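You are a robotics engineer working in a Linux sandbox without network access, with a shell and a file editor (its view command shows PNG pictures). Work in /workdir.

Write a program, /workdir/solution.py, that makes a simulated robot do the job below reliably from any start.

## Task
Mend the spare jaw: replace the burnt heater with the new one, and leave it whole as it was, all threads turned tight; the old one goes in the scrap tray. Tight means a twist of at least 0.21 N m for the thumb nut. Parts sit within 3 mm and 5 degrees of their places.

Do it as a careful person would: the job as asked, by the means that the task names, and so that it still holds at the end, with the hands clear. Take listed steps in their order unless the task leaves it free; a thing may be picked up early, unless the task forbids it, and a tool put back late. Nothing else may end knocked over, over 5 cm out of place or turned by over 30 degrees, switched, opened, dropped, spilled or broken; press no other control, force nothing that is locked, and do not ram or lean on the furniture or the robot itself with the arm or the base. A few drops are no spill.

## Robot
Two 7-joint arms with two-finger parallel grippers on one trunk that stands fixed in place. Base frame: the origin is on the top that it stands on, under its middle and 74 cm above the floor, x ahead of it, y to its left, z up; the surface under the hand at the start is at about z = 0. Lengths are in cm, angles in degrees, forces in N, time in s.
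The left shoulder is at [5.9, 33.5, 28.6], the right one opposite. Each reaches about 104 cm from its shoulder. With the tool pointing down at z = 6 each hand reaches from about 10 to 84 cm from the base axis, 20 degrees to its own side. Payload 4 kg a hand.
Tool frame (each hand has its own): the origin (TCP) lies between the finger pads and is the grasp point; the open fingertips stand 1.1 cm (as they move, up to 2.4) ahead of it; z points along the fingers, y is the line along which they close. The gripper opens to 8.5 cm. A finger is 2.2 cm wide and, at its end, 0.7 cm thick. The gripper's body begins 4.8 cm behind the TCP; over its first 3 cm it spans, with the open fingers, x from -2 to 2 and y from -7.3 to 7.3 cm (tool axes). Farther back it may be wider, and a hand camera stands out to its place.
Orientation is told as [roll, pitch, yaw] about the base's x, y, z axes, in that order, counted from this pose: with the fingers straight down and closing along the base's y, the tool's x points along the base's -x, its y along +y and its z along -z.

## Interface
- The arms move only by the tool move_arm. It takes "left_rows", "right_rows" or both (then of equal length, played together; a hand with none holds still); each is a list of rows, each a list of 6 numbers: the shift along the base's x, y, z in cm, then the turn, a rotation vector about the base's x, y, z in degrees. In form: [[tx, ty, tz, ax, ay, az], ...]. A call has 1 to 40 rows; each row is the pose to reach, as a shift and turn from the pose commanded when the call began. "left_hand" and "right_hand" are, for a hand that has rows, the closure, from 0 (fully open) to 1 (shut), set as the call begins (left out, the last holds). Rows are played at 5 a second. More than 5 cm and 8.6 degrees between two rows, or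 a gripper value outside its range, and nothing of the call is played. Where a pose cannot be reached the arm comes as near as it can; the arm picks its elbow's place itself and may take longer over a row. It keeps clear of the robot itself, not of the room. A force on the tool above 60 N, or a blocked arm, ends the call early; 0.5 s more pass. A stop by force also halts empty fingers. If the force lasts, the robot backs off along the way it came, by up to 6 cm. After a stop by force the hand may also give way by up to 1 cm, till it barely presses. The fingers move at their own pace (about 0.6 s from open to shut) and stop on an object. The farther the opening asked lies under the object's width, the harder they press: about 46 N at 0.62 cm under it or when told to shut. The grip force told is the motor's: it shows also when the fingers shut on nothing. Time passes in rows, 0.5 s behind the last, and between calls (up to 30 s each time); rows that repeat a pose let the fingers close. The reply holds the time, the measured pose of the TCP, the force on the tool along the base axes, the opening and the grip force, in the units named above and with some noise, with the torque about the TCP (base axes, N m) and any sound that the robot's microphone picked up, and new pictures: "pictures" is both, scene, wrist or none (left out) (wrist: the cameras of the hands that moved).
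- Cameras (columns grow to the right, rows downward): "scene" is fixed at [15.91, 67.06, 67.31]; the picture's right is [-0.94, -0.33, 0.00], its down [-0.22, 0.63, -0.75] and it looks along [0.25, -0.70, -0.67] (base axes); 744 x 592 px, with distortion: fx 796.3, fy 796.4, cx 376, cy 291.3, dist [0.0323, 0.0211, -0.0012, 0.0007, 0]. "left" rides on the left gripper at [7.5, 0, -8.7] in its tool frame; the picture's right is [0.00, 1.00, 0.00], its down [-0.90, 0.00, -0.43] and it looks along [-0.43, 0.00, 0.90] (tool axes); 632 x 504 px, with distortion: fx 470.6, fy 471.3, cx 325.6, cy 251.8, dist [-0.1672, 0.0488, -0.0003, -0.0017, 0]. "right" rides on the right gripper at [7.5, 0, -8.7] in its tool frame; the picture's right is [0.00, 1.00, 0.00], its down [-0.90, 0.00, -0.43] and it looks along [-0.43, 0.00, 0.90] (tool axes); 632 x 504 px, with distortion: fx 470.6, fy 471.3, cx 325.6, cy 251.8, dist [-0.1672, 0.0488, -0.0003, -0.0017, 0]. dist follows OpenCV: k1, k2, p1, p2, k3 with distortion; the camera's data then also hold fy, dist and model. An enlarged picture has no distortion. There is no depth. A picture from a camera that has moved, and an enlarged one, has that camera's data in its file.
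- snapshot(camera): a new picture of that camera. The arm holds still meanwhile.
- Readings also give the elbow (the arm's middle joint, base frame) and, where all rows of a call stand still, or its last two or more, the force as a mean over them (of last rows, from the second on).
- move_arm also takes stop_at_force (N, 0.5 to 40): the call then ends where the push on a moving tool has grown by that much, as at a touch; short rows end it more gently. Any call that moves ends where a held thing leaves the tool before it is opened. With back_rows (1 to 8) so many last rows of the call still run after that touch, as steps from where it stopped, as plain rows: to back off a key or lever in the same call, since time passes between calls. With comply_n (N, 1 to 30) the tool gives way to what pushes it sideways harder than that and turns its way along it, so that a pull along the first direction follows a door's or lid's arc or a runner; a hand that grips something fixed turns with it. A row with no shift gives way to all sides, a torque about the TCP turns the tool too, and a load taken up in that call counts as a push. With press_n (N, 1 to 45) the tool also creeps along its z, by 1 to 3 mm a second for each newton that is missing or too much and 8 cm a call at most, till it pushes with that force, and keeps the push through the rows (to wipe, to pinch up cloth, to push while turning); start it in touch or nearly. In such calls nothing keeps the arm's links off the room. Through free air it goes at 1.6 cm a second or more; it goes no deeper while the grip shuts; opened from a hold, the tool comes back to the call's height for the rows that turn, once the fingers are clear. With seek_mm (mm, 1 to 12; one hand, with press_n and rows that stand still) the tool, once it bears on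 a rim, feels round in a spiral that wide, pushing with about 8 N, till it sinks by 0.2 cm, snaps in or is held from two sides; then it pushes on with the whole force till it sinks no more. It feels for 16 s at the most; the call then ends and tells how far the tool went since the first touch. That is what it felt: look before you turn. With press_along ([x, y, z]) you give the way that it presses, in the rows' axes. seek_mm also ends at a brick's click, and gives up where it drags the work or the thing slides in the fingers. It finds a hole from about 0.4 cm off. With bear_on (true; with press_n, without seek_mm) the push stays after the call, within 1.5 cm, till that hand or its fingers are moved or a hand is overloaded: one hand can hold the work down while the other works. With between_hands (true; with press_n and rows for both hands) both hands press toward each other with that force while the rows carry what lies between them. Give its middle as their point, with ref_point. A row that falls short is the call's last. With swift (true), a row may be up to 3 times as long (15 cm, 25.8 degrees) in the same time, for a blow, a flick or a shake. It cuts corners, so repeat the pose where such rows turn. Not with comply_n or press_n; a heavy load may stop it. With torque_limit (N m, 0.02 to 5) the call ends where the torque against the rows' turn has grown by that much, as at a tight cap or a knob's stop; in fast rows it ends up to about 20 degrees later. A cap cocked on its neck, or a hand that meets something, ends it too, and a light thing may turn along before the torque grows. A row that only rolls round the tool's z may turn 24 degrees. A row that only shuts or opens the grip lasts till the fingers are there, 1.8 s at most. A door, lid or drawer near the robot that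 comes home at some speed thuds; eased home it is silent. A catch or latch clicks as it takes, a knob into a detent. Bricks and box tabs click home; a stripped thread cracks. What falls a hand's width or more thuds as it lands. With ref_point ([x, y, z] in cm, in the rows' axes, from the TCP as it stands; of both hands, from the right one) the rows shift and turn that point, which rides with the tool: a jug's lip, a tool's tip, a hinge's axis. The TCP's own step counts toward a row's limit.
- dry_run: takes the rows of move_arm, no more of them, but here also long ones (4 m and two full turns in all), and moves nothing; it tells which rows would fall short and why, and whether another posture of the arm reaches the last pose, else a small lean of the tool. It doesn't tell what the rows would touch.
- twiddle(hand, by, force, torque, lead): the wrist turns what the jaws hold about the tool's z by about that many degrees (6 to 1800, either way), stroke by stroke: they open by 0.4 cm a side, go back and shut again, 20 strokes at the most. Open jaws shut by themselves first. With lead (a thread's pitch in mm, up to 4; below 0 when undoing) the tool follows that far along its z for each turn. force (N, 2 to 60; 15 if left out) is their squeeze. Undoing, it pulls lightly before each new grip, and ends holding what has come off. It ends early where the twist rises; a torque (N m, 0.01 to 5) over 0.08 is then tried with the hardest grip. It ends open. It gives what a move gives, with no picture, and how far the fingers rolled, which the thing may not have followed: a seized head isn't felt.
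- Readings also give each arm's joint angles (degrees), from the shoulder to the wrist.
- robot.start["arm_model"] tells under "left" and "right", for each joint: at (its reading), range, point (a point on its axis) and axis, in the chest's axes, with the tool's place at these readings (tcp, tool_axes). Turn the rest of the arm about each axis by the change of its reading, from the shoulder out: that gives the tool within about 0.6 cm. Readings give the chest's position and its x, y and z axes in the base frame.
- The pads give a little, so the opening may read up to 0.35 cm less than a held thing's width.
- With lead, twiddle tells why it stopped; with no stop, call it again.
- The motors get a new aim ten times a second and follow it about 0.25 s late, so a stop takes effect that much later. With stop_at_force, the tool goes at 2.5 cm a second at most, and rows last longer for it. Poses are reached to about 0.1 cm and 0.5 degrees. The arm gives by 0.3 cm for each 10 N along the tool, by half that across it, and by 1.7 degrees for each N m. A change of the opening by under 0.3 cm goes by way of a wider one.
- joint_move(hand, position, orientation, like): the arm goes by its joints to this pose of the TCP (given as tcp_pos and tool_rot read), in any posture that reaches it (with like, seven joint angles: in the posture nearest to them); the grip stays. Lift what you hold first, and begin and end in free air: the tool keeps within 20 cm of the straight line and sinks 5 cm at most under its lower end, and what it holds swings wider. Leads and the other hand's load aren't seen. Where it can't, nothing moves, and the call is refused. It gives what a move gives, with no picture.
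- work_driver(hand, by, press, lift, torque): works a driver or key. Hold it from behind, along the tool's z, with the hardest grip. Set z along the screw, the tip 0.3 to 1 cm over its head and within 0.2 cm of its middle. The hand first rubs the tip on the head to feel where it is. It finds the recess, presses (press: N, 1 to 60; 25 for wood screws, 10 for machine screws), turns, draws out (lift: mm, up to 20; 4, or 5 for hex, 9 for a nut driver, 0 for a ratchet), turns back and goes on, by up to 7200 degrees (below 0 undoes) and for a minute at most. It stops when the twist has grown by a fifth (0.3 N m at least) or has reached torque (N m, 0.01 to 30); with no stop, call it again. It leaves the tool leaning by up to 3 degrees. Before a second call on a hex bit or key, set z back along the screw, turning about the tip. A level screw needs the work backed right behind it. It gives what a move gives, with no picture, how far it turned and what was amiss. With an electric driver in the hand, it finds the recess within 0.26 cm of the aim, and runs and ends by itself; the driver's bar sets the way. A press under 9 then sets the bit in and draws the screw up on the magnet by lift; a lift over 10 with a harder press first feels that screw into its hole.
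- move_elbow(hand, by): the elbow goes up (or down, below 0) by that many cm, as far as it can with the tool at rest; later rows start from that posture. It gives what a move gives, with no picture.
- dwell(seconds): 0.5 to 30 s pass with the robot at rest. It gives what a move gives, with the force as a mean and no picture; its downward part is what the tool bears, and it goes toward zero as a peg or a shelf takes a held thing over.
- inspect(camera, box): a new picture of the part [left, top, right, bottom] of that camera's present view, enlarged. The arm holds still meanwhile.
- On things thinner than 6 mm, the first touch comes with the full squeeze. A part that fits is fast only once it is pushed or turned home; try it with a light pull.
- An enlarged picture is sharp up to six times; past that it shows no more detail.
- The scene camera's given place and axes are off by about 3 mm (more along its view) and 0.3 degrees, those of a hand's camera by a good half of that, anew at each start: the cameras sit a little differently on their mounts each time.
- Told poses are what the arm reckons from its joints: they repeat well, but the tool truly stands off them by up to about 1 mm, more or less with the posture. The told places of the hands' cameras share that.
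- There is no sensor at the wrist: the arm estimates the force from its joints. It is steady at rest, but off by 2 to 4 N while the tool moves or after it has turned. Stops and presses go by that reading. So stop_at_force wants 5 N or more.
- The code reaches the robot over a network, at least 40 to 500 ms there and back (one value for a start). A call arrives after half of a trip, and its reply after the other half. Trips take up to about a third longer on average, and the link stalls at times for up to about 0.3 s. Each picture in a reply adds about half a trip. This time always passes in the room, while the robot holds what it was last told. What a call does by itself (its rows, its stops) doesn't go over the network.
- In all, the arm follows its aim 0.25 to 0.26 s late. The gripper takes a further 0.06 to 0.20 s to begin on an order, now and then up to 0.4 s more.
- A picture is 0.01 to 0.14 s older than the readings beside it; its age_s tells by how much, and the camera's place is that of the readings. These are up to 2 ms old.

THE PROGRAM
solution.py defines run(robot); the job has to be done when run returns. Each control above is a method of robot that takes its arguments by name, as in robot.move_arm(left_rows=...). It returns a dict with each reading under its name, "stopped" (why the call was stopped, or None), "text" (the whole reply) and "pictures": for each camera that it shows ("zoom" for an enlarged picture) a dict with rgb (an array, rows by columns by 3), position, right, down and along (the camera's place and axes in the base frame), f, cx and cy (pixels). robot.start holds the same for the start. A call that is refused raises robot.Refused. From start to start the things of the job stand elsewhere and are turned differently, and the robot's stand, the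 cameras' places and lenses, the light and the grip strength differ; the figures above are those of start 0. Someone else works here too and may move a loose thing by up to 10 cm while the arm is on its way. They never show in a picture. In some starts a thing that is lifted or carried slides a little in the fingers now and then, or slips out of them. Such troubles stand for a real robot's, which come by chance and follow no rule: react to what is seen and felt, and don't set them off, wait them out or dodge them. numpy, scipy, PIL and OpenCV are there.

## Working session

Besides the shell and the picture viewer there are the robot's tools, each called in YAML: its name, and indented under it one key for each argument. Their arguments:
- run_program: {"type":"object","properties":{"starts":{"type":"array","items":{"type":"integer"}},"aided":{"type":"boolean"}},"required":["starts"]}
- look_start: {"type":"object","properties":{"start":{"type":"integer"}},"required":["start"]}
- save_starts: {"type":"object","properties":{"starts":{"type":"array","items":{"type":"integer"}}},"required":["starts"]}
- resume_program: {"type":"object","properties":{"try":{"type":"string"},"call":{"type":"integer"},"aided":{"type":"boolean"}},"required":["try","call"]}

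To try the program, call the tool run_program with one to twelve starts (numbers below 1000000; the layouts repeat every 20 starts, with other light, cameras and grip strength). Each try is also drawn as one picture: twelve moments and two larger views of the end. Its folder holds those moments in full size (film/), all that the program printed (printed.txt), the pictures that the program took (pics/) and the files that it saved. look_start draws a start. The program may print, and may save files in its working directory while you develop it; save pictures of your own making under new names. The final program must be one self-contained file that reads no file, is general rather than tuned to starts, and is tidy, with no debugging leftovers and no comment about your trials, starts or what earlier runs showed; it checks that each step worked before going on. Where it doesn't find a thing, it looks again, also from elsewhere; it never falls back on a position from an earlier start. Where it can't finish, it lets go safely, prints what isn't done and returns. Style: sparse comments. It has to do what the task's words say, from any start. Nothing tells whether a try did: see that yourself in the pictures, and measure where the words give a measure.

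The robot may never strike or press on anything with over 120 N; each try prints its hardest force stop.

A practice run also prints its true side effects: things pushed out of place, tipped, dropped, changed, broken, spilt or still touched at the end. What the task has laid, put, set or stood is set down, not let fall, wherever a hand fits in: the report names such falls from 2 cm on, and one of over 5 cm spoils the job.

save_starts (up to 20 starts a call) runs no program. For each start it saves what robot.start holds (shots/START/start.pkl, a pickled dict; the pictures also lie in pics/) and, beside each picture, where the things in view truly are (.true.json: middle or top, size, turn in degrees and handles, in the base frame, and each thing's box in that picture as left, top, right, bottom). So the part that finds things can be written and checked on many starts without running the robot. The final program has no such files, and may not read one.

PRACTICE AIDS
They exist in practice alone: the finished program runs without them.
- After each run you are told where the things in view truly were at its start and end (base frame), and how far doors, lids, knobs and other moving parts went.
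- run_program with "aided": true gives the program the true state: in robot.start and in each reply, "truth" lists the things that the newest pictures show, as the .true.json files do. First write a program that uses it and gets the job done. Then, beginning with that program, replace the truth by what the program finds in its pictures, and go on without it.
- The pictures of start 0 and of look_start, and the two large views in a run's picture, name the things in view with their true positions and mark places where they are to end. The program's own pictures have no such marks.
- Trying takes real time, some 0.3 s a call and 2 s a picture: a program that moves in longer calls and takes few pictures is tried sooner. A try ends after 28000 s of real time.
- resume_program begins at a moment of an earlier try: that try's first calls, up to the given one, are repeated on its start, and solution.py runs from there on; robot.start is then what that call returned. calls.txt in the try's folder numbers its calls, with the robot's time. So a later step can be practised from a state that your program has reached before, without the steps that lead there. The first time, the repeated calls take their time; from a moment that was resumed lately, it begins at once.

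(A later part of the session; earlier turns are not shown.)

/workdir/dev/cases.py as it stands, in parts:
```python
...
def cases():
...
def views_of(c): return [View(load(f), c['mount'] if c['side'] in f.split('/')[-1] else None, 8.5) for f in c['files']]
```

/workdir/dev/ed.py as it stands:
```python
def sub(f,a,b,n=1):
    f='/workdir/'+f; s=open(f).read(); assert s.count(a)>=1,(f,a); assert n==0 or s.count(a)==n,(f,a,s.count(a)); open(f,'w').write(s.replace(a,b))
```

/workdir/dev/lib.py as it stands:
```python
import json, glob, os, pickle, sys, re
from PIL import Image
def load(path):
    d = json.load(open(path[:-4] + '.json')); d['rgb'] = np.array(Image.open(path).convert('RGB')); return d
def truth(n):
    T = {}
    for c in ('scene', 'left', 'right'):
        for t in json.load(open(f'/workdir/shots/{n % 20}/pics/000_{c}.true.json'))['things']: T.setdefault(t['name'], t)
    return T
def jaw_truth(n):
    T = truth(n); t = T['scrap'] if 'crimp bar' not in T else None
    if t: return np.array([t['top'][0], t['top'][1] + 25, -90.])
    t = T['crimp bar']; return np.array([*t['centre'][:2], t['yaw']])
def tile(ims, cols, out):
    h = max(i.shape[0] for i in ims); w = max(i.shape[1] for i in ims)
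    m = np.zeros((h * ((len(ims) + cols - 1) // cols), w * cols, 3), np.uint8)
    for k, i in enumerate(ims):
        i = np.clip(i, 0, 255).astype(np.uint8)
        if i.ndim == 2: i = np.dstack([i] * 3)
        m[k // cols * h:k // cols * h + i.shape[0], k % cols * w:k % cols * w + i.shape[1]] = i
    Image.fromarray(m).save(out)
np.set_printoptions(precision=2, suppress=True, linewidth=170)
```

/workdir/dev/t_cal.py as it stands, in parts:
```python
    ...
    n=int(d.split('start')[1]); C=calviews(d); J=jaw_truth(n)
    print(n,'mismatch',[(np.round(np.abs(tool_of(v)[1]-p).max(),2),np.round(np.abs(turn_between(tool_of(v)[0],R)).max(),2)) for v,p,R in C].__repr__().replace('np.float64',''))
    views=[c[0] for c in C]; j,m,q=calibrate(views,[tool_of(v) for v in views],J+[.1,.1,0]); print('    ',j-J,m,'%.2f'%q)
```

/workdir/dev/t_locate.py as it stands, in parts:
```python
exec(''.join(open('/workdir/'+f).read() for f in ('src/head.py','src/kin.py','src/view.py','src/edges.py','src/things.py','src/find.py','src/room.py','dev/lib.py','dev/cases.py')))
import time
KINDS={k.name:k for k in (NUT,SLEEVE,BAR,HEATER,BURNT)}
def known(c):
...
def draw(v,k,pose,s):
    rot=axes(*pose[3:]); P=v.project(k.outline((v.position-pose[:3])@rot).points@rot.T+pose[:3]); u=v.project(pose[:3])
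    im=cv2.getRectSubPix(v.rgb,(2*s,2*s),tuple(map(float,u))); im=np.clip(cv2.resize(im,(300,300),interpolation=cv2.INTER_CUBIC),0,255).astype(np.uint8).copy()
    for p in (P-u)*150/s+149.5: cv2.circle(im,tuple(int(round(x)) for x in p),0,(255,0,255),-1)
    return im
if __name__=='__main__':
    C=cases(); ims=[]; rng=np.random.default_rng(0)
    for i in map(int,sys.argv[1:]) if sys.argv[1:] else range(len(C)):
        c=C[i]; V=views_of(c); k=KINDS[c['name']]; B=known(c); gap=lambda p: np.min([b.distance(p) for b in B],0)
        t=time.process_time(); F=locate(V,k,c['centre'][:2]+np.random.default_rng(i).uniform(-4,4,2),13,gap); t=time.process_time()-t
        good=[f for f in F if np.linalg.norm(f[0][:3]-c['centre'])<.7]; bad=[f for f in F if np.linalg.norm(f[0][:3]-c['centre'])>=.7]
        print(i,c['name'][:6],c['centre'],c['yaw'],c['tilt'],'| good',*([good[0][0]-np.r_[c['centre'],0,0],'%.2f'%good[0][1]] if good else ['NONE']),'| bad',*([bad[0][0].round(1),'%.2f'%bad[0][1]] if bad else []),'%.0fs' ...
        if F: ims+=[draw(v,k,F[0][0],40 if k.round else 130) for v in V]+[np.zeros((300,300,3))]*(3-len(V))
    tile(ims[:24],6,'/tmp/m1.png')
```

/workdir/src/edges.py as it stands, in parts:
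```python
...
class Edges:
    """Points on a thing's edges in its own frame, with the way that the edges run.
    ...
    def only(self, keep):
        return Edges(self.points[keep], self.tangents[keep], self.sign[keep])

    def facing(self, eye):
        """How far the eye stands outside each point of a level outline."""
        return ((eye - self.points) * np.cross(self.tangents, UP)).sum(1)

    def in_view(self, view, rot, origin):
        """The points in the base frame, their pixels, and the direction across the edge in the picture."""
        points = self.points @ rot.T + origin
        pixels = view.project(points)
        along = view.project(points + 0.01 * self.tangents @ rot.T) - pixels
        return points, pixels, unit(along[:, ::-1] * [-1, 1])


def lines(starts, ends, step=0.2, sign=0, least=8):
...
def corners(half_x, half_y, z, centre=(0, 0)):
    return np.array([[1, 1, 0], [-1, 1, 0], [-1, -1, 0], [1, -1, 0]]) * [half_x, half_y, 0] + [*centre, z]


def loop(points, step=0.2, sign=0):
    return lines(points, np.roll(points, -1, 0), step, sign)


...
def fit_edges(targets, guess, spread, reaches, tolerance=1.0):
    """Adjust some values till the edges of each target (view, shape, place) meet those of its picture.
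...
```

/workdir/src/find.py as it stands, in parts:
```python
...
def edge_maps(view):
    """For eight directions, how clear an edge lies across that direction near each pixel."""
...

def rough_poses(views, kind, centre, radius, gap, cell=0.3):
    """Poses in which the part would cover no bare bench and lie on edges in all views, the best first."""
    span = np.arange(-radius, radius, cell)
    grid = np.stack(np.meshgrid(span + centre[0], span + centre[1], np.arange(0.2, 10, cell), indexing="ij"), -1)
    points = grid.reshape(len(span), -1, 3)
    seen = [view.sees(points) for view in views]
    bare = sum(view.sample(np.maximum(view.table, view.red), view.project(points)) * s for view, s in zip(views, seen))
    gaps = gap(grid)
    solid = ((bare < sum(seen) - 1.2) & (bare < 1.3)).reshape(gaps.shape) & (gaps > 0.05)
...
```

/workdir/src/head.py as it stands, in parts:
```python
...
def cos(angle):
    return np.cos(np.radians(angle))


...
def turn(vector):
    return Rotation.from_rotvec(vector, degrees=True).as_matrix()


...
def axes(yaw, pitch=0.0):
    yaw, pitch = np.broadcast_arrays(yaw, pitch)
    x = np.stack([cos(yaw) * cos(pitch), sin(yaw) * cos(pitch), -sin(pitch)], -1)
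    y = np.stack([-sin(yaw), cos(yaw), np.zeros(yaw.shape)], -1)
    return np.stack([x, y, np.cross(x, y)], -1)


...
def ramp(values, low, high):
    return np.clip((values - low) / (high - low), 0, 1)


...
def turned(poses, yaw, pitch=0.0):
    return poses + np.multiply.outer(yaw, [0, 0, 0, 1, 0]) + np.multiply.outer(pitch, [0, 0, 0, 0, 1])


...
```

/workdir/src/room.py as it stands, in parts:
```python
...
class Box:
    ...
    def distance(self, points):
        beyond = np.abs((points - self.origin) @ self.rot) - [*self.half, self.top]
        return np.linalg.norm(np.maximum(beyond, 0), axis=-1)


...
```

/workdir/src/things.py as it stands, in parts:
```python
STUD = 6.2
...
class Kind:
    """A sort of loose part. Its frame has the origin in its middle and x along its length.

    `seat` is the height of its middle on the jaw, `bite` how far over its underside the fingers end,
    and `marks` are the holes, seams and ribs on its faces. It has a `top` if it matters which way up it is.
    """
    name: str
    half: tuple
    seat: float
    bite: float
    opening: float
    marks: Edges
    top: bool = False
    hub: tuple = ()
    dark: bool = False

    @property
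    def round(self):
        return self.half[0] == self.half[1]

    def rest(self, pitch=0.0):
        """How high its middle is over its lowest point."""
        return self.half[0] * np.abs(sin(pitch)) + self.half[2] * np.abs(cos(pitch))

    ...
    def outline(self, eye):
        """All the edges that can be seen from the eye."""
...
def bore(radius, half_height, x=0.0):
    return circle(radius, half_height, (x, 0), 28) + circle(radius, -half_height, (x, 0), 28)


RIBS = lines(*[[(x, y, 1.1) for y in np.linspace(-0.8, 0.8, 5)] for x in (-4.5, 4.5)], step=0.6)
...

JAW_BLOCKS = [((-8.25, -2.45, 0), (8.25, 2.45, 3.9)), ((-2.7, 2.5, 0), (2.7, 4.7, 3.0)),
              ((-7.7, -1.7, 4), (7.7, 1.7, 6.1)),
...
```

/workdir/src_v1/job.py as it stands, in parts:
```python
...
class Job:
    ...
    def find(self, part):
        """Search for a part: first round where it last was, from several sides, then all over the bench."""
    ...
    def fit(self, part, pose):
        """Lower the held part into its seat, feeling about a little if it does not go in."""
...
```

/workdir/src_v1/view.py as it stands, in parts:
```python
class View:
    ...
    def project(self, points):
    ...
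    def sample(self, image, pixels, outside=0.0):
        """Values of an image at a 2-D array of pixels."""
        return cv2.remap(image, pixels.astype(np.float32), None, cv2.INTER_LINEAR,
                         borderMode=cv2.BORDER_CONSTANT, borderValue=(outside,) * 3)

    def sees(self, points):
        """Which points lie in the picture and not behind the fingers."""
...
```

View /tmp/m1.png

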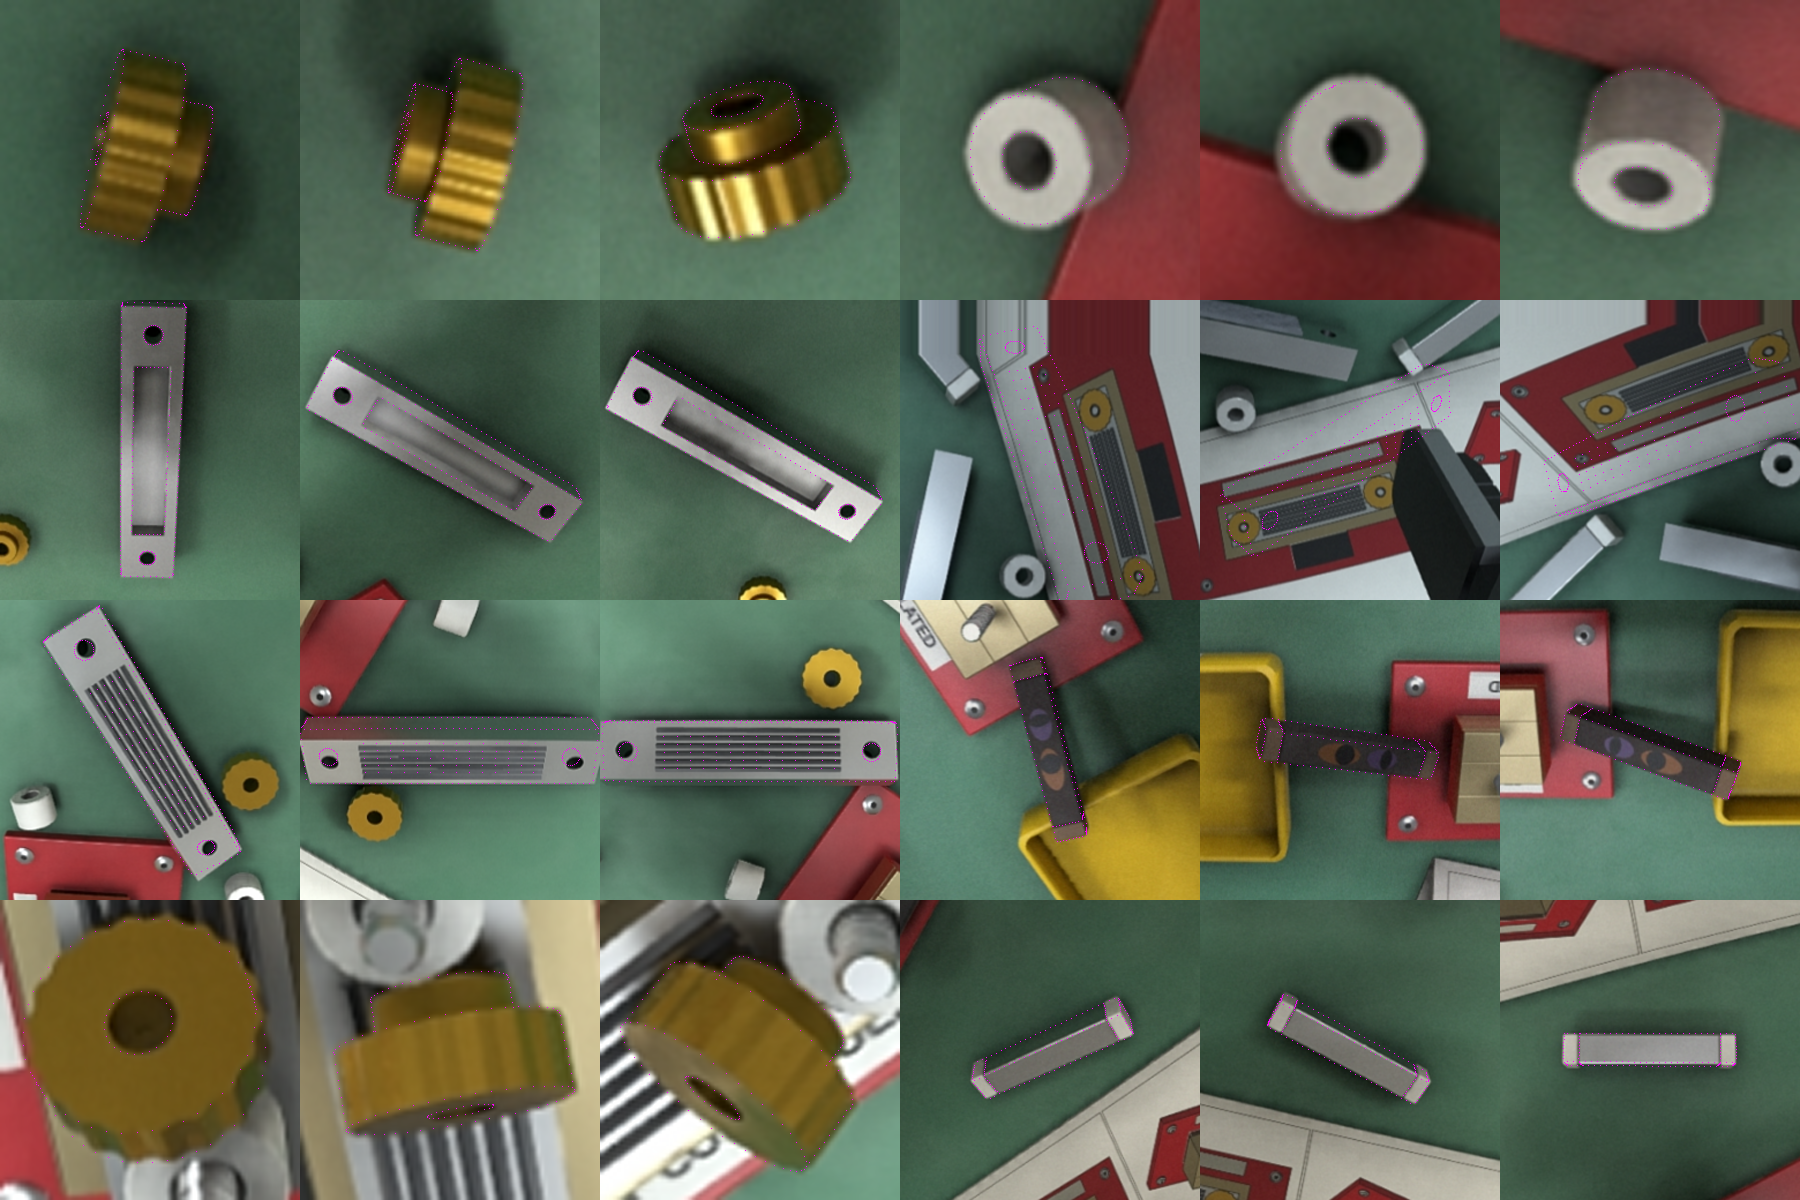

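```bash
cd /workdir && cat > /tmp/a.py <<'EOF'
__name__='x'
exec(open('/workdir/dev/t_locate.py').read())
C=cases(); ims=[]
for i,z,P in ((27,6.0,None),(16,6.0,None),(4,2.0,[21.55,14.84,23.62]),(6,2.0,None)):
    c=C[i]
    P=c['jaw'] if z==6 else np.array(P or [*c['centre'][:2],c['yaw']])
    for v in views_of(c)[:3]:
        y,x=np.mgrid[-2:2:.02,-8:8:.02]; pts=np.stack([x,y,0*x+z],-1)@axes(P[2]).T+[P[0],P[1],0]
        im=v.sample(v.rgb,v.project(pts)).copy()
        for k in range(-8,9): im[:8,int((k+8)*50)-1:int((k+8)*50)+1]=(255,0,255)
        for k in range(-3,4): im[int(100+k*25),:12]=(255,0,255)
        ims.append(im)
        if z==6:
            prof=im[:,250:400].mean((1,2)); g=np.gradient(ndimage.gaussian_filter1d(prof,1.5)); pk=[k for k in range(2,198) if abs(g[k])>abs(g[k-1]) and abs(g[k])>=abs(g[k+1]) and abs(g[k])>2]
            print(i,[(round(y[k,0],2),int(g[k])) for k in pk])
tile(ims,2,'/tmp/m1.png')
EOF
OMP_NUM_THREADS=1 python /tmp/a.py | sed 's/np.float64//g'
```

```text
27 [((-1.54), 10), ((-1.16), -16), ((-0.92), 16), ((-0.78), -15), ((-0.52), 14), ((-0.38), -13), ((-0.12), 9), ((0.02), -7), ((0.28), 6), ((0.42), -4), ((0.68), 5), ((0.82), -3), ((0.98), 3), ((1.44), -5)]
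27 [((-1.96), 2), ((-1.48), 8), ((-1.1), -18), ((-0.86), 20), ((-0.7), -19), ((-0.46), 19), ((-0.3), -18), ((-0.06), 19), ((0.1), -18), ((0.34), 19), ((0.48), -18), ((0.74), 20), ((0.88), -18), ((1.14), 16), ((1.52), -18), ((1.64), 3), ((1.82), 2)]
27 [((-1.78), -10), ((-1.48), 12), ((-1.04), -26), ((-0.8), 28), ((-0.64), -28), ((-0.4), 28), ((-0.24), -28), ((0.0), 28), ((0.16), -28), ((0.4), 28), ((0.54), -27), ((0.8), 25), ((0.94), -24), ((1.2), 21), ((1.58), -24)]
16 [((-1.46), 12), ((-1.1), -29), ((-0.82), 36), ((-0.7), -34), ((-0.42), 36), ((-0.3), -35), ((-0.04), 35), ((0.1), -34), ((0.36), 33), ((0.5), -31), ((0.64), -2), ((0.76), 29), ((0.9), -27), ((1.02), 4), ((1.16), 18), ((1.52), -23), ((1.78), 3)]
16 [((-1.6), 6), ((-1.2), -14), ((-1.04), -6), ((-0.92), 21), ((-0.8), -18), ((-0.64), -3), ((-0.52), 19), ((-0.4), -16), ((-0.24), -2), ((-0.12), 19), ((0.0), -17), ((0.14), -2), ((0.28), 17), ((0.4), -15), ((0.54), -2), ((0.68), 17), ((0.8), -15), ((1.06), 12), ((1.44), -8)]
16 [((-1.88), -14), ((-1.7), -3), ((-1.56), 12), ((-1.12), -29), ((-0.88), 30), ((-0.72), -29), ((-0.48), 31), ((-0.32), -30), ((-0.08), 31), ((0.06), -30), ((0.32), 30), ((0.46), -29), ((0.72), 29), ((0.86), -26), ((1.12), 25), ((1.48), -28), ((1.94), 6)]
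```

View /tmp/m1.png

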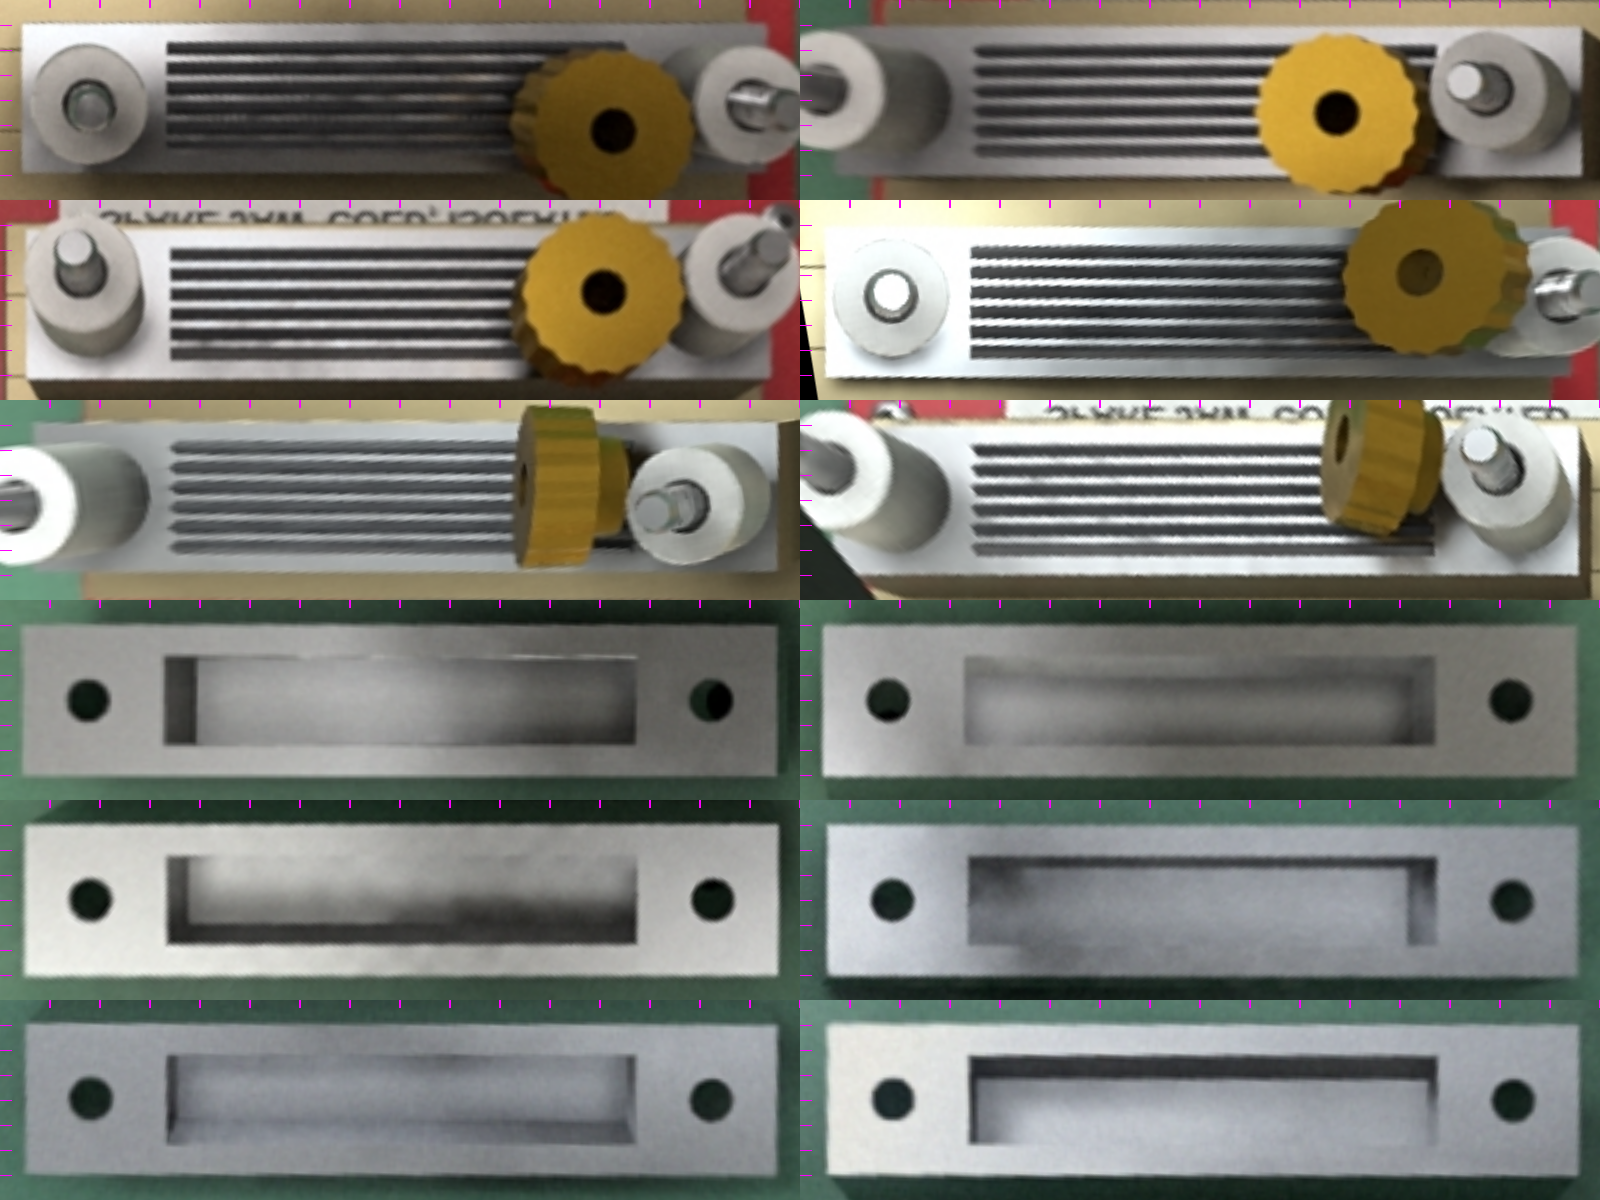

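```bash
cd /workdir && python - <<'EOF'
exec(open('/workdir/dev/ed.py').read())
s=open('src/things.py').read()
i=s.index('RIBS = '); j=s.index('JAW_BLOCKS = ')
s=s[:i]+'''RIBS = lines(*[[(x, y, 1.0) for y in (-1.12, -0.48, -0.08, 0.48, 1.12)] for x in (-4.6, 4.6)], step=0.6)
BAR_MARKS = bore(0.45, 0.9, STUD) + bore(0.45, 0.9, -STUD) + RIBS + loop(corners(4.7, 0.88, -0.9), 0.3)
SEAMS = loop(corners(0.8, 0.76, 3.7)[:, ::-1]) + loop(corners(0.8, 0.76, -3.7)[:, ::-1])
LEANS = tuple(range(-56, 57, 8))

NUT = Kind("thumb nut", (1.47, 1.47, 0.8), 8.2, 0.2, 4.2, bore(0.43, 0.8), (0, 25, 55, 90, 125, 155, 180),
           top=True, hub=(0.9, -0.2))
SLEEVE = Kind("spacer sleeve", (1.05, 1.05, 0.8), 6.6, 0.45, 3.6, bore(0.47, 0.8), (0, 25, 55, 90))
BAR = Kind("crimp bar", (7.5, 1.5, 0.9), 4.9, 0.25, 4.4, BAR_MARKS, LEANS + (90,), top=True)
BAR_ON_EDGE = replace(BAR, half=(7.5, 0.9, 1.5), opening=3.4, marks=BAR_MARKS.rolled(), pitches=(-8, 0, 8))
HEATER = Kind("new heater", (4.5, 0.76, 0.8), 4.3, 0.55, 3.0, SEAMS, LEANS)
BURNT = replace(HEATER, name="burnt heater", bite=0.6, dark=True)

'''+s[j:]
open('src/things.py','w').write(s)
sub('src/things.py','    marks: Edges\n','    marks: Edges\n    pitches: tuple\n')
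sub('src/things.py','''    and `marks` are the holes, seams and ribs on its faces. It has a `top` if it matters which way up it is.''','''    `marks` are the holes, seams and ribs on its faces, and `pitches` the ways in which it may come to lie.
    It has a `top` if it matters which way up it is.''')
sub('src/edges.py','''    def facing(self, eye):''','''    def rolled(self):
        return Edges(self.points @ turn([90, 0, 0]), self.tangents @ turn([90, 0, 0]), self.sign)

    def facing(self, eye):''')
s=open('src/find.py').read()
i=s.index('def rough_poses')
s=s[:i]+'''def edge_scores(view, maps, kind, rot, origins):
    """How much of the part's outline would lie on edges of the picture, at each of these origins."""
    middle = origins.mean(0)
    edges = kind.outline((view.position - middle) @ rot)
    points, _, across = edges.only(slice(None, None, len(edges.sign) // 32 + 1)).in_view(view, rot, middle)
    way = np.rint(np.degrees(np.arctan2(across[:, 1], across[:, 0])) / 22.5).astype(int) % 8
    pixels = np.clip(view.project(points + (origins - middle)[:, None]) + 0.5, 0, view.size - 1).astype(int)
    return maps[way, pixels[..., 1], pixels[..., 0]].mean(1)


def rough_poses(views, kind, centre, radius, gap, cell=0.3):
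    """Poses in which the part would be borne, cover no bare bench and lie on edges in all views, the best first."""
    span = np.arange(-radius, radius, cell)
    grid = np.stack(np.meshgrid(span + centre[0], span + centre[1], np.arange(0.2, 10, cell), indexing="ij"), -1)
    points, gaps = grid.reshape(len(span), -1, 3), gap(grid)
    seen = [view.sees(points) for view in views]
    bare = sum(view.sample(np.maximum(view.table, view.red), view.project(points)) * s for view, s in zip(views, seen))
    solid = (bare < np.minimum(sum(seen) - 1.2, 1.3)).reshape(gaps.shape) & (gaps > 0.05)
    cells = np.argwhere(solid & (np.indices(solid.shape).sum(0) % 2 < 1 + kind.round))
    drop = np.minimum(gaps, grid[..., 2])[tuple(cells.T)]
    solid = np.pad(solid, 30, constant_values=((1, 1), (1, 1), (0, 1)))
    probes = np.vstack([np.eye(3), -np.eye(3)]) * (np.array(kind.half) - 0.35) / cell
    maps, found = [edge_maps(view) for view in views], []
    for pitch in kind.pitches:
        for yaw in range(0, 180, 6) if not kind.round else range(0, 360, 20) if pitch % 180 else [0]:
            rot, spots = axes(yaw, pitch), cells[drop < kind.rest(pitch) + 0.9]
            for probe in np.rint(probes @ rot.T).astype(int):
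                spots = spots[solid[tuple((spots + 30 + probe).T)]]
            origins, scores = grid[tuple(spots.T)], np.zeros(len(spots))
            for view, layers, keep in zip(views, maps, (800, 200, 40, 30)) if len(spots) else ():
                scores += edge_scores(view, layers, kind, rot, origins)
                best = np.argsort(-scores)[:keep]
                origins, scores = origins[best], scores[best]
            found += [(score, np.r_[origin, yaw, pitch]) for score, origin in zip(scores, origins)]
    return np.array([pose for _, pose in sorted(found, key=lambda entry: -entry[0])])


def fit_pose(views, kind, guess, roll):
    """A part's pose near a guess, from several views, and how well it fits."""

    def place(values, _):
        return axes(*values[3:5]) @ turn([values[5], 0, 0]), values[:3]

    spread = np.array([0.4, 0.4, 0.4, 10, 10, 0.01 if kind.round else 10])
    targets = [(view, kind.outline, place) for view in views]
    values, quality = fit_edges(targets, np.r_[guess, roll], spread, (6, 4, 2), 1.2)
    return values[:5], quality


def locate(views, kind, centre, radius, gap):
    """Search for a part that may lie in any way. `gap` tells how far points are from known things."""
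    poses, fits = rough_poses(views, kind, centre, radius, gap), []
    flips, rolls = (0, 180) if kind.top and not kind.round else (0,), (0,) if kind.round else (0, -20, 20)
    while len(poses) and len(fits) < 30:
        fits += [fit_pose(views, kind, turned(poses[0], 0, flip), roll) for flip, roll in product(flips, rolls)]
        spines = axes(*poses[:, 3:].T)[..., 2 if kind.round else 0]
        poses = poses[(np.abs(spines @ spines[0]) < cos(14)) | (cdist(poses[:1, :3], poses[:, :3])[0] > 0.9)]
    return sorted(fits, key=lambda fit: -fit[1])


'''
open('src/find.py','w').write(s)
s=open('dev/t_locate.py').read()
s=s[:s.index("if __name__")]+'''if __name__=='__main__':
    C=cases(); ims=[]
    for i in map(int,sys.argv[2:]) if sys.argv[2:] else range(int(sys.argv[1][1]),len(C),2):
      todo=[C[i]]
      if sys.argv[1][0]=='o':
        c=C[i]; me=(c['name'],(c['centre'],c['yaw'],c['tilt']))
        todo=[dict(c,name=n,centre=np.array(t[0]),yaw=t[1],tilt=t[2],others=[x for x in c['others'] if x[1] is not t]+[me],was=c['name']) for n,t in c['others'] if np.linalg.norm(np.array(t[0])-c['centre'])<13]
      for c in todo:
        V=views_of(c); k=KINDS[c['name']]; B=known(dict(c,name=c.get('was',c['name']))); gap=lambda p: np.min([b.distance(p) for b in B],0)
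        t=time.process_time(); F=sorted([(*f,v) for v in ((BAR,BAR_ON_EDGE) if k is BAR else (k,)) for f in locate(V,v,C[i]['centre'][:2]+np.random.default_rng(i).uniform(-3,3,2)*(c is C[i]),14,gap)],key=lambda f:-f[1]); t=time.process_time()-t
        good=[f for f in F if np.linalg.norm(f[0][:3]-c['centre'])<.7]; bad=[f for f in F if np.linalg.norm(f[0][:3]-c['centre'])>=2]
        other=[f for f in F if good and f not in () and np.linalg.norm(f[0][:3]-c['centre'])<2 and (axes(*f[0][3:])[:,2]@axes(*good[0][0][3:])[:,2]<0 or f[2] is not good[0][2])] if k.top else []
        print(i,c['name'][:6],c['centre'],c['yaw'],c['tilt'],'| good',*([(good[0][0]-np.r_[c['centre'],0,0]).round(1),'%.2f'%good[0][1],'EDGE'*(good[0][2] is BAR_ON_EDGE)] if good else ['NONE']),*(['flip %.2f'%other[0][1]] if other else []),'| bad',*([bad[0][0].round(0),'%.2f'%bad[0][1]] if bad else []),'%.0fs'%t,flush=True)
        if F: ims+=[draw(v,F[0][2],F[0][0],40 if k.round else 130) for v in V]+[np.zeros((300,300,3))]*(3-len(V))
    if ims: tile(ims[:24],6,'/tmp/m1.png')
'''
open('dev/t_locate.py','w').write(s)
EOF
export OMP_NUM_THREADS=1; python dev/t_locate.py c0 > /tmp/o0 2>&1 & python dev/t_locate.py c1 > /tmp/o1 2>&1; wait; cat /tmp/o0 /tmp/o1 | sort -n | sed -E 's/ +/ /g'
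```

```text
0 new he [45.7 -9.6 0.8] -117.0 90 | good [ 0.1 -0.1 -0.1 63. 0.1] 0.81 | bad [33. -6. 9. 92. 49.] 0.43 24s
1 thumb [22.1 2.1 1.5] 94.0 90 | good [ -0. -0. -0.1 184.4 89.6] 0.83 flip 0.49 | bad [32. -8. 7. -0. 56.] 0.67 12s
2 spacer [-2.7 34.9 1.1] -33.0 90 | good NONE | bad 1s
3 spacer [30.8 7.4 1.2] -81.0 28 | good [ 0. -0. -0. 86.7 27. ] 0.89 | bad [32. -2. 7. -0. 95.] 0.67 10s
4 crimp [21.5 14.8 1. ] -156.0 180 | good [ 0.1 0. 0.1 23.6 180.2] 0.88 flip 0.74 | bad [21. 15. 3. 24. -1.] 0.39 25s
5 burnt [ 31. -28.4 1.3] -90.0 0 | good [ 0. 0. -0.1 90.1 1. ] 0.85 | bad [ 31. -28. 4. 81. -33.] 0.61 22s
6 crimp [ 7.4 11.9 1. ] -92.0 180 | good [ -0. -0. 0.1 88.1 180. ] 0.81 flip 0.67 | bad [ 8. 11. 3. 85. 173.] 0.29 28s
7 burnt [25.7 -8.8 2.8] -104.0 17 | good [-0.3 0.1 -0. 75.5 15.9] 0.80 | bad [ 27. -13. 5. 176. -23.] 0.42 26s
8 spacer [ 24.1 -27. 1.1] 95.0 90 | good [ -0. -0.1 -0.1 186.6 90.1] 0.86 | bad [ 27. -27. -0. 180. 93.] 0.60 16s
9 burnt [ 30.1 -21.6 2.6] -81.0 91 | good [ 0. 0. -0. 98.9 -16.1] 0.89 | bad [ 24. -9. 4. 101. 32.] 0.60 25s
10 thumb [61.2 -3.5 8.9] 128.0 0 | good [ -0. 0.1 0.1 310.2 0.1] 0.81 | bad [54. -3. 7. 80. 91.] 0.54 15s
11 spacer [50.8 -8.4 1.6] 122.0 180 | good [ -0. 0.1 -0. 140.7 1. ] 0.80 | bad [56. -4. 7. 99. 54.] 0.57 13s
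12 thumb [20.5 10.6 0.9] -11.0 6 | good [ -0. -0.1 -0. 156.1 5.7] 0.93 | bad [ 26. 3. 7. 180. 88.] 0.55 14s
13 crimp [38.1 -2. 1.5] -127.0 90 | good [ 0.1 -0.1 0. 53.3 180. ] 0.79 EDGE flip 0.79 | bad [ 46. -1. 1. 82. 183.] 0.62 42s
14 burnt [26.7 5. 4.6] -89.0 29 | good [ 0. -0.1 -0. 91.2 0.5] 0.69 | bad [23. 5. 2. 90. -0.] 0.53 19s
15 new he [21. 18.5 0.8] -25.0 90 | good [ -0.1 -0. 0. 155.6 0.1] 0.87 | bad 12s
16 thumb [31.1 -9.1 7.3] 23.0 54 | good [ 0. -0. 0. 93.7 53.7] 0.84 | bad [32. -6. 8. 1. 88.] 0.64 15s
17 spacer [28.4 8.6 1.1] -166.0 90 | good [ -0. 0.1 0.1 282.2 89.2] 0.86 | bad [31. -1. 7. -0. 91.] 0.73 11s
18 crimp [34.4 12.4 1.5] -56.0 20 | good [ 0.1 0. -0.5 123.6 0.5] 0.80 flip 0.76 | bad [ 36. 10. 1. 124. 0.] 0.62 30s
19 burnt [ 31.4 -29.6 1.3] 91.0 180 | good [ 0.1 0. -0.1 90.7 0.5] 0.87 | bad [ 32. -30. 3. 83. -26.] 0.58 21s
20 new he [19.1 10.9 0.8] -110.0 90 | good [ 0.1 0.1 -0.1 70.1 -0.3] 0.83 | bad [ 32. -0. 7. 91. -10.] 0.55 14s
21 spacer [33.4 9.7 1.6] -84.0 0 | good [ 0.1 0.1 -0.1 0.9 2.5] 0.83 | bad [ 32. 4. 7. 179. 58.] 0.65 11s
22 spacer [49.3 4.1 1.1] 156.0 90 | good [ 0. 0.1 0.1 245.3 90.4] 0.86 | bad [ 52. 4. 2. 263. 94.] 0.55 13s
23 crimp [28.3 4.8 5.7] -165.0 57 | good NONE | bad [33. -0. 6. 89. -7.] 0.38 27s
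24 burnt [40.8 -4.3 0.8] -93.0 90 | good [ 0.1 0.1 -0.1 86.3 0.7] 0.71 | bad [ 50. -10. 4. 168. 61.] 0.56 19s
25 new he [26.8 5.1 6.8] -90.0 0 | good [ 0.1 0.1 -0.1 90.3 0.2] 0.82 | bad [ 28. -11. 4. 98. -56.] 0.50 18s
26 new he [31.4 0.2 6.8] 79.0 0 | good [ 0.1 0. -0.1 79.2 -0.2] 0.81 | bad 18s
27 thumb [32. -3.5 6.8] 31.0 0 | good [ 0. -0. -0.1 2.5 0.2] 0.92 | bad [ 32. -0. 8. 179. 88.] 0.61 13s
28 spacer [31.9 10.5 1.6] 67.0 180 | good [ 0.1 -0. -0.1 100.5 0.2] 0.92 | bad [ 32. 0. 7. 180. 90.] 0.72 12s
29 crimp [28.2 6.1 5.7] -169.0 57 | good NONE | bad [ 34. 1. 6. 89. 175.] 0.40 27s
30 burnt [ 31.6 -21.5 1.3] -151.0 0 | good [ 0.1 -0.1 -0.1 28.8 -0.1] 0.89 | bad [ 36. -21. 4. 90. 39.] 0.46 22s
31 new he [39.7 15.6 0.8] 142.0 90 | good [ 0. 0.1 -0.1 141.6 0.2] 0.84 | bad [28. 3. 1. 91. -1.] 0.63 20s
32 thumb [25.6 -3.8 1.4] -164.0 90 | good [ -0. 0. -0. 193. 90.] 0.87 flip 0.48 | bad [ 31. 8. 7. 180. 87.] 0.62 16s
33 spacer [15. -6.9 1.1] 109.0 90 | good [ -0. 0. 0. 200.1 90.1] 0.93 | bad [ 25. -4. 3. 128. 20.] 0.42 10s
34 spacer [24.6 0.8 1.1] -90.0 90 | good [ 0.1 0.2 0.1 82. 92.1] 0.51 | bad [ 30. 7. 6. 180. 88.] 0.65 12s
```

```bash
cd /workdir && export OMP_NUM_THREADS=1; cat > /tmp/a.py <<'EOF'
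__name__='x'
exec(open('/workdir/dev/t_locate.py').read())
C=cases(); ims=[]
for i in (23,29,18,34):
    c=C[i]; print(c['others'])
    for v in views_of(c):
        u=v.project(c['centre']); s=150
        cut=lambda im: cv2.getRectSubPix(im.astype(np.float32),(2*s,2*s),tuple(map(float,u)))
        r,g,b=np.log(v.smooth+6).transpose(2,0,1); t=g-r; usual=np.median(t[(t>.15)&(g-b>0)&(g-b<.4)])
        ims+=[cut(v.rgb),np.dstack([cut(v.table*255),cut(v.table*ramp(t-usual,-.12,-.06)*255),cut(v.red*255)])]
tile(ims,6,'/tmp/m1.png')
c=C[34]; V=views_of(c)
for g in ([24.6,.8,1.05,0,90],[24.6,.8,1.05,90,90]): print(fit_pose(V,SLEEVE,np.array(g),0))
EOF
python /tmp/a.py
```

```text
[('new heater', ([19.1, 10.9, 0.8], -110.0, 90)), ('thumb nut', ([30.0, 13.1, 0.8], 12.0, 180)), ('thumb nut', ([-96.7, 14.5, -72.5], -179.0, 90)), ('spacer sleeve', ([33.4, 9.7, 1.6], -84.0, 0)), ('spacer sleeve', ([49.3, 4.1, 1.1], 156.0, 90))]
[('new heater', ([18.8, 2.1, 0.8], -86.0, 0)), ('thumb nut', ([45.9, 17.5, 0.8], 38.0, 180)), ('thumb nut', ([32.0, -3.5, 6.8], 31.0, 0)), ('spacer sleeve', ([31.9, 10.5, 1.6], 67.0, 180))]
[('new heater', ([21.0, 18.5, 0.8], -25.0, 90)), ('thumb nut', ([15.8, 3.5, 0.8], 174.0, 0)), ('thumb nut', ([31.1, -9.1, 7.3], 23.0, 54)), ('spacer sleeve', ([28.4, 8.6, 1.1], -166.0, 90))]
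[('new heater', ([39.7, 15.6, 0.8], 142.0, 90)), ('thumb nut', ([21.6, 9.1, 0.8], 76.0, 180)), ('thumb nut', ([25.6, -3.8, 1.4], -164.0, 90)), ('spacer sleeve', ([15.0, -6.9, 1.1], 109.0, 90))]
(array([24.6 ,  0.86,  1.09,  0.05, 89.43]), 0.7984406520503227)
(array([24.6 ,  0.84,  1.06, 94.11, 93.36]), 0.5161058757226792)
```

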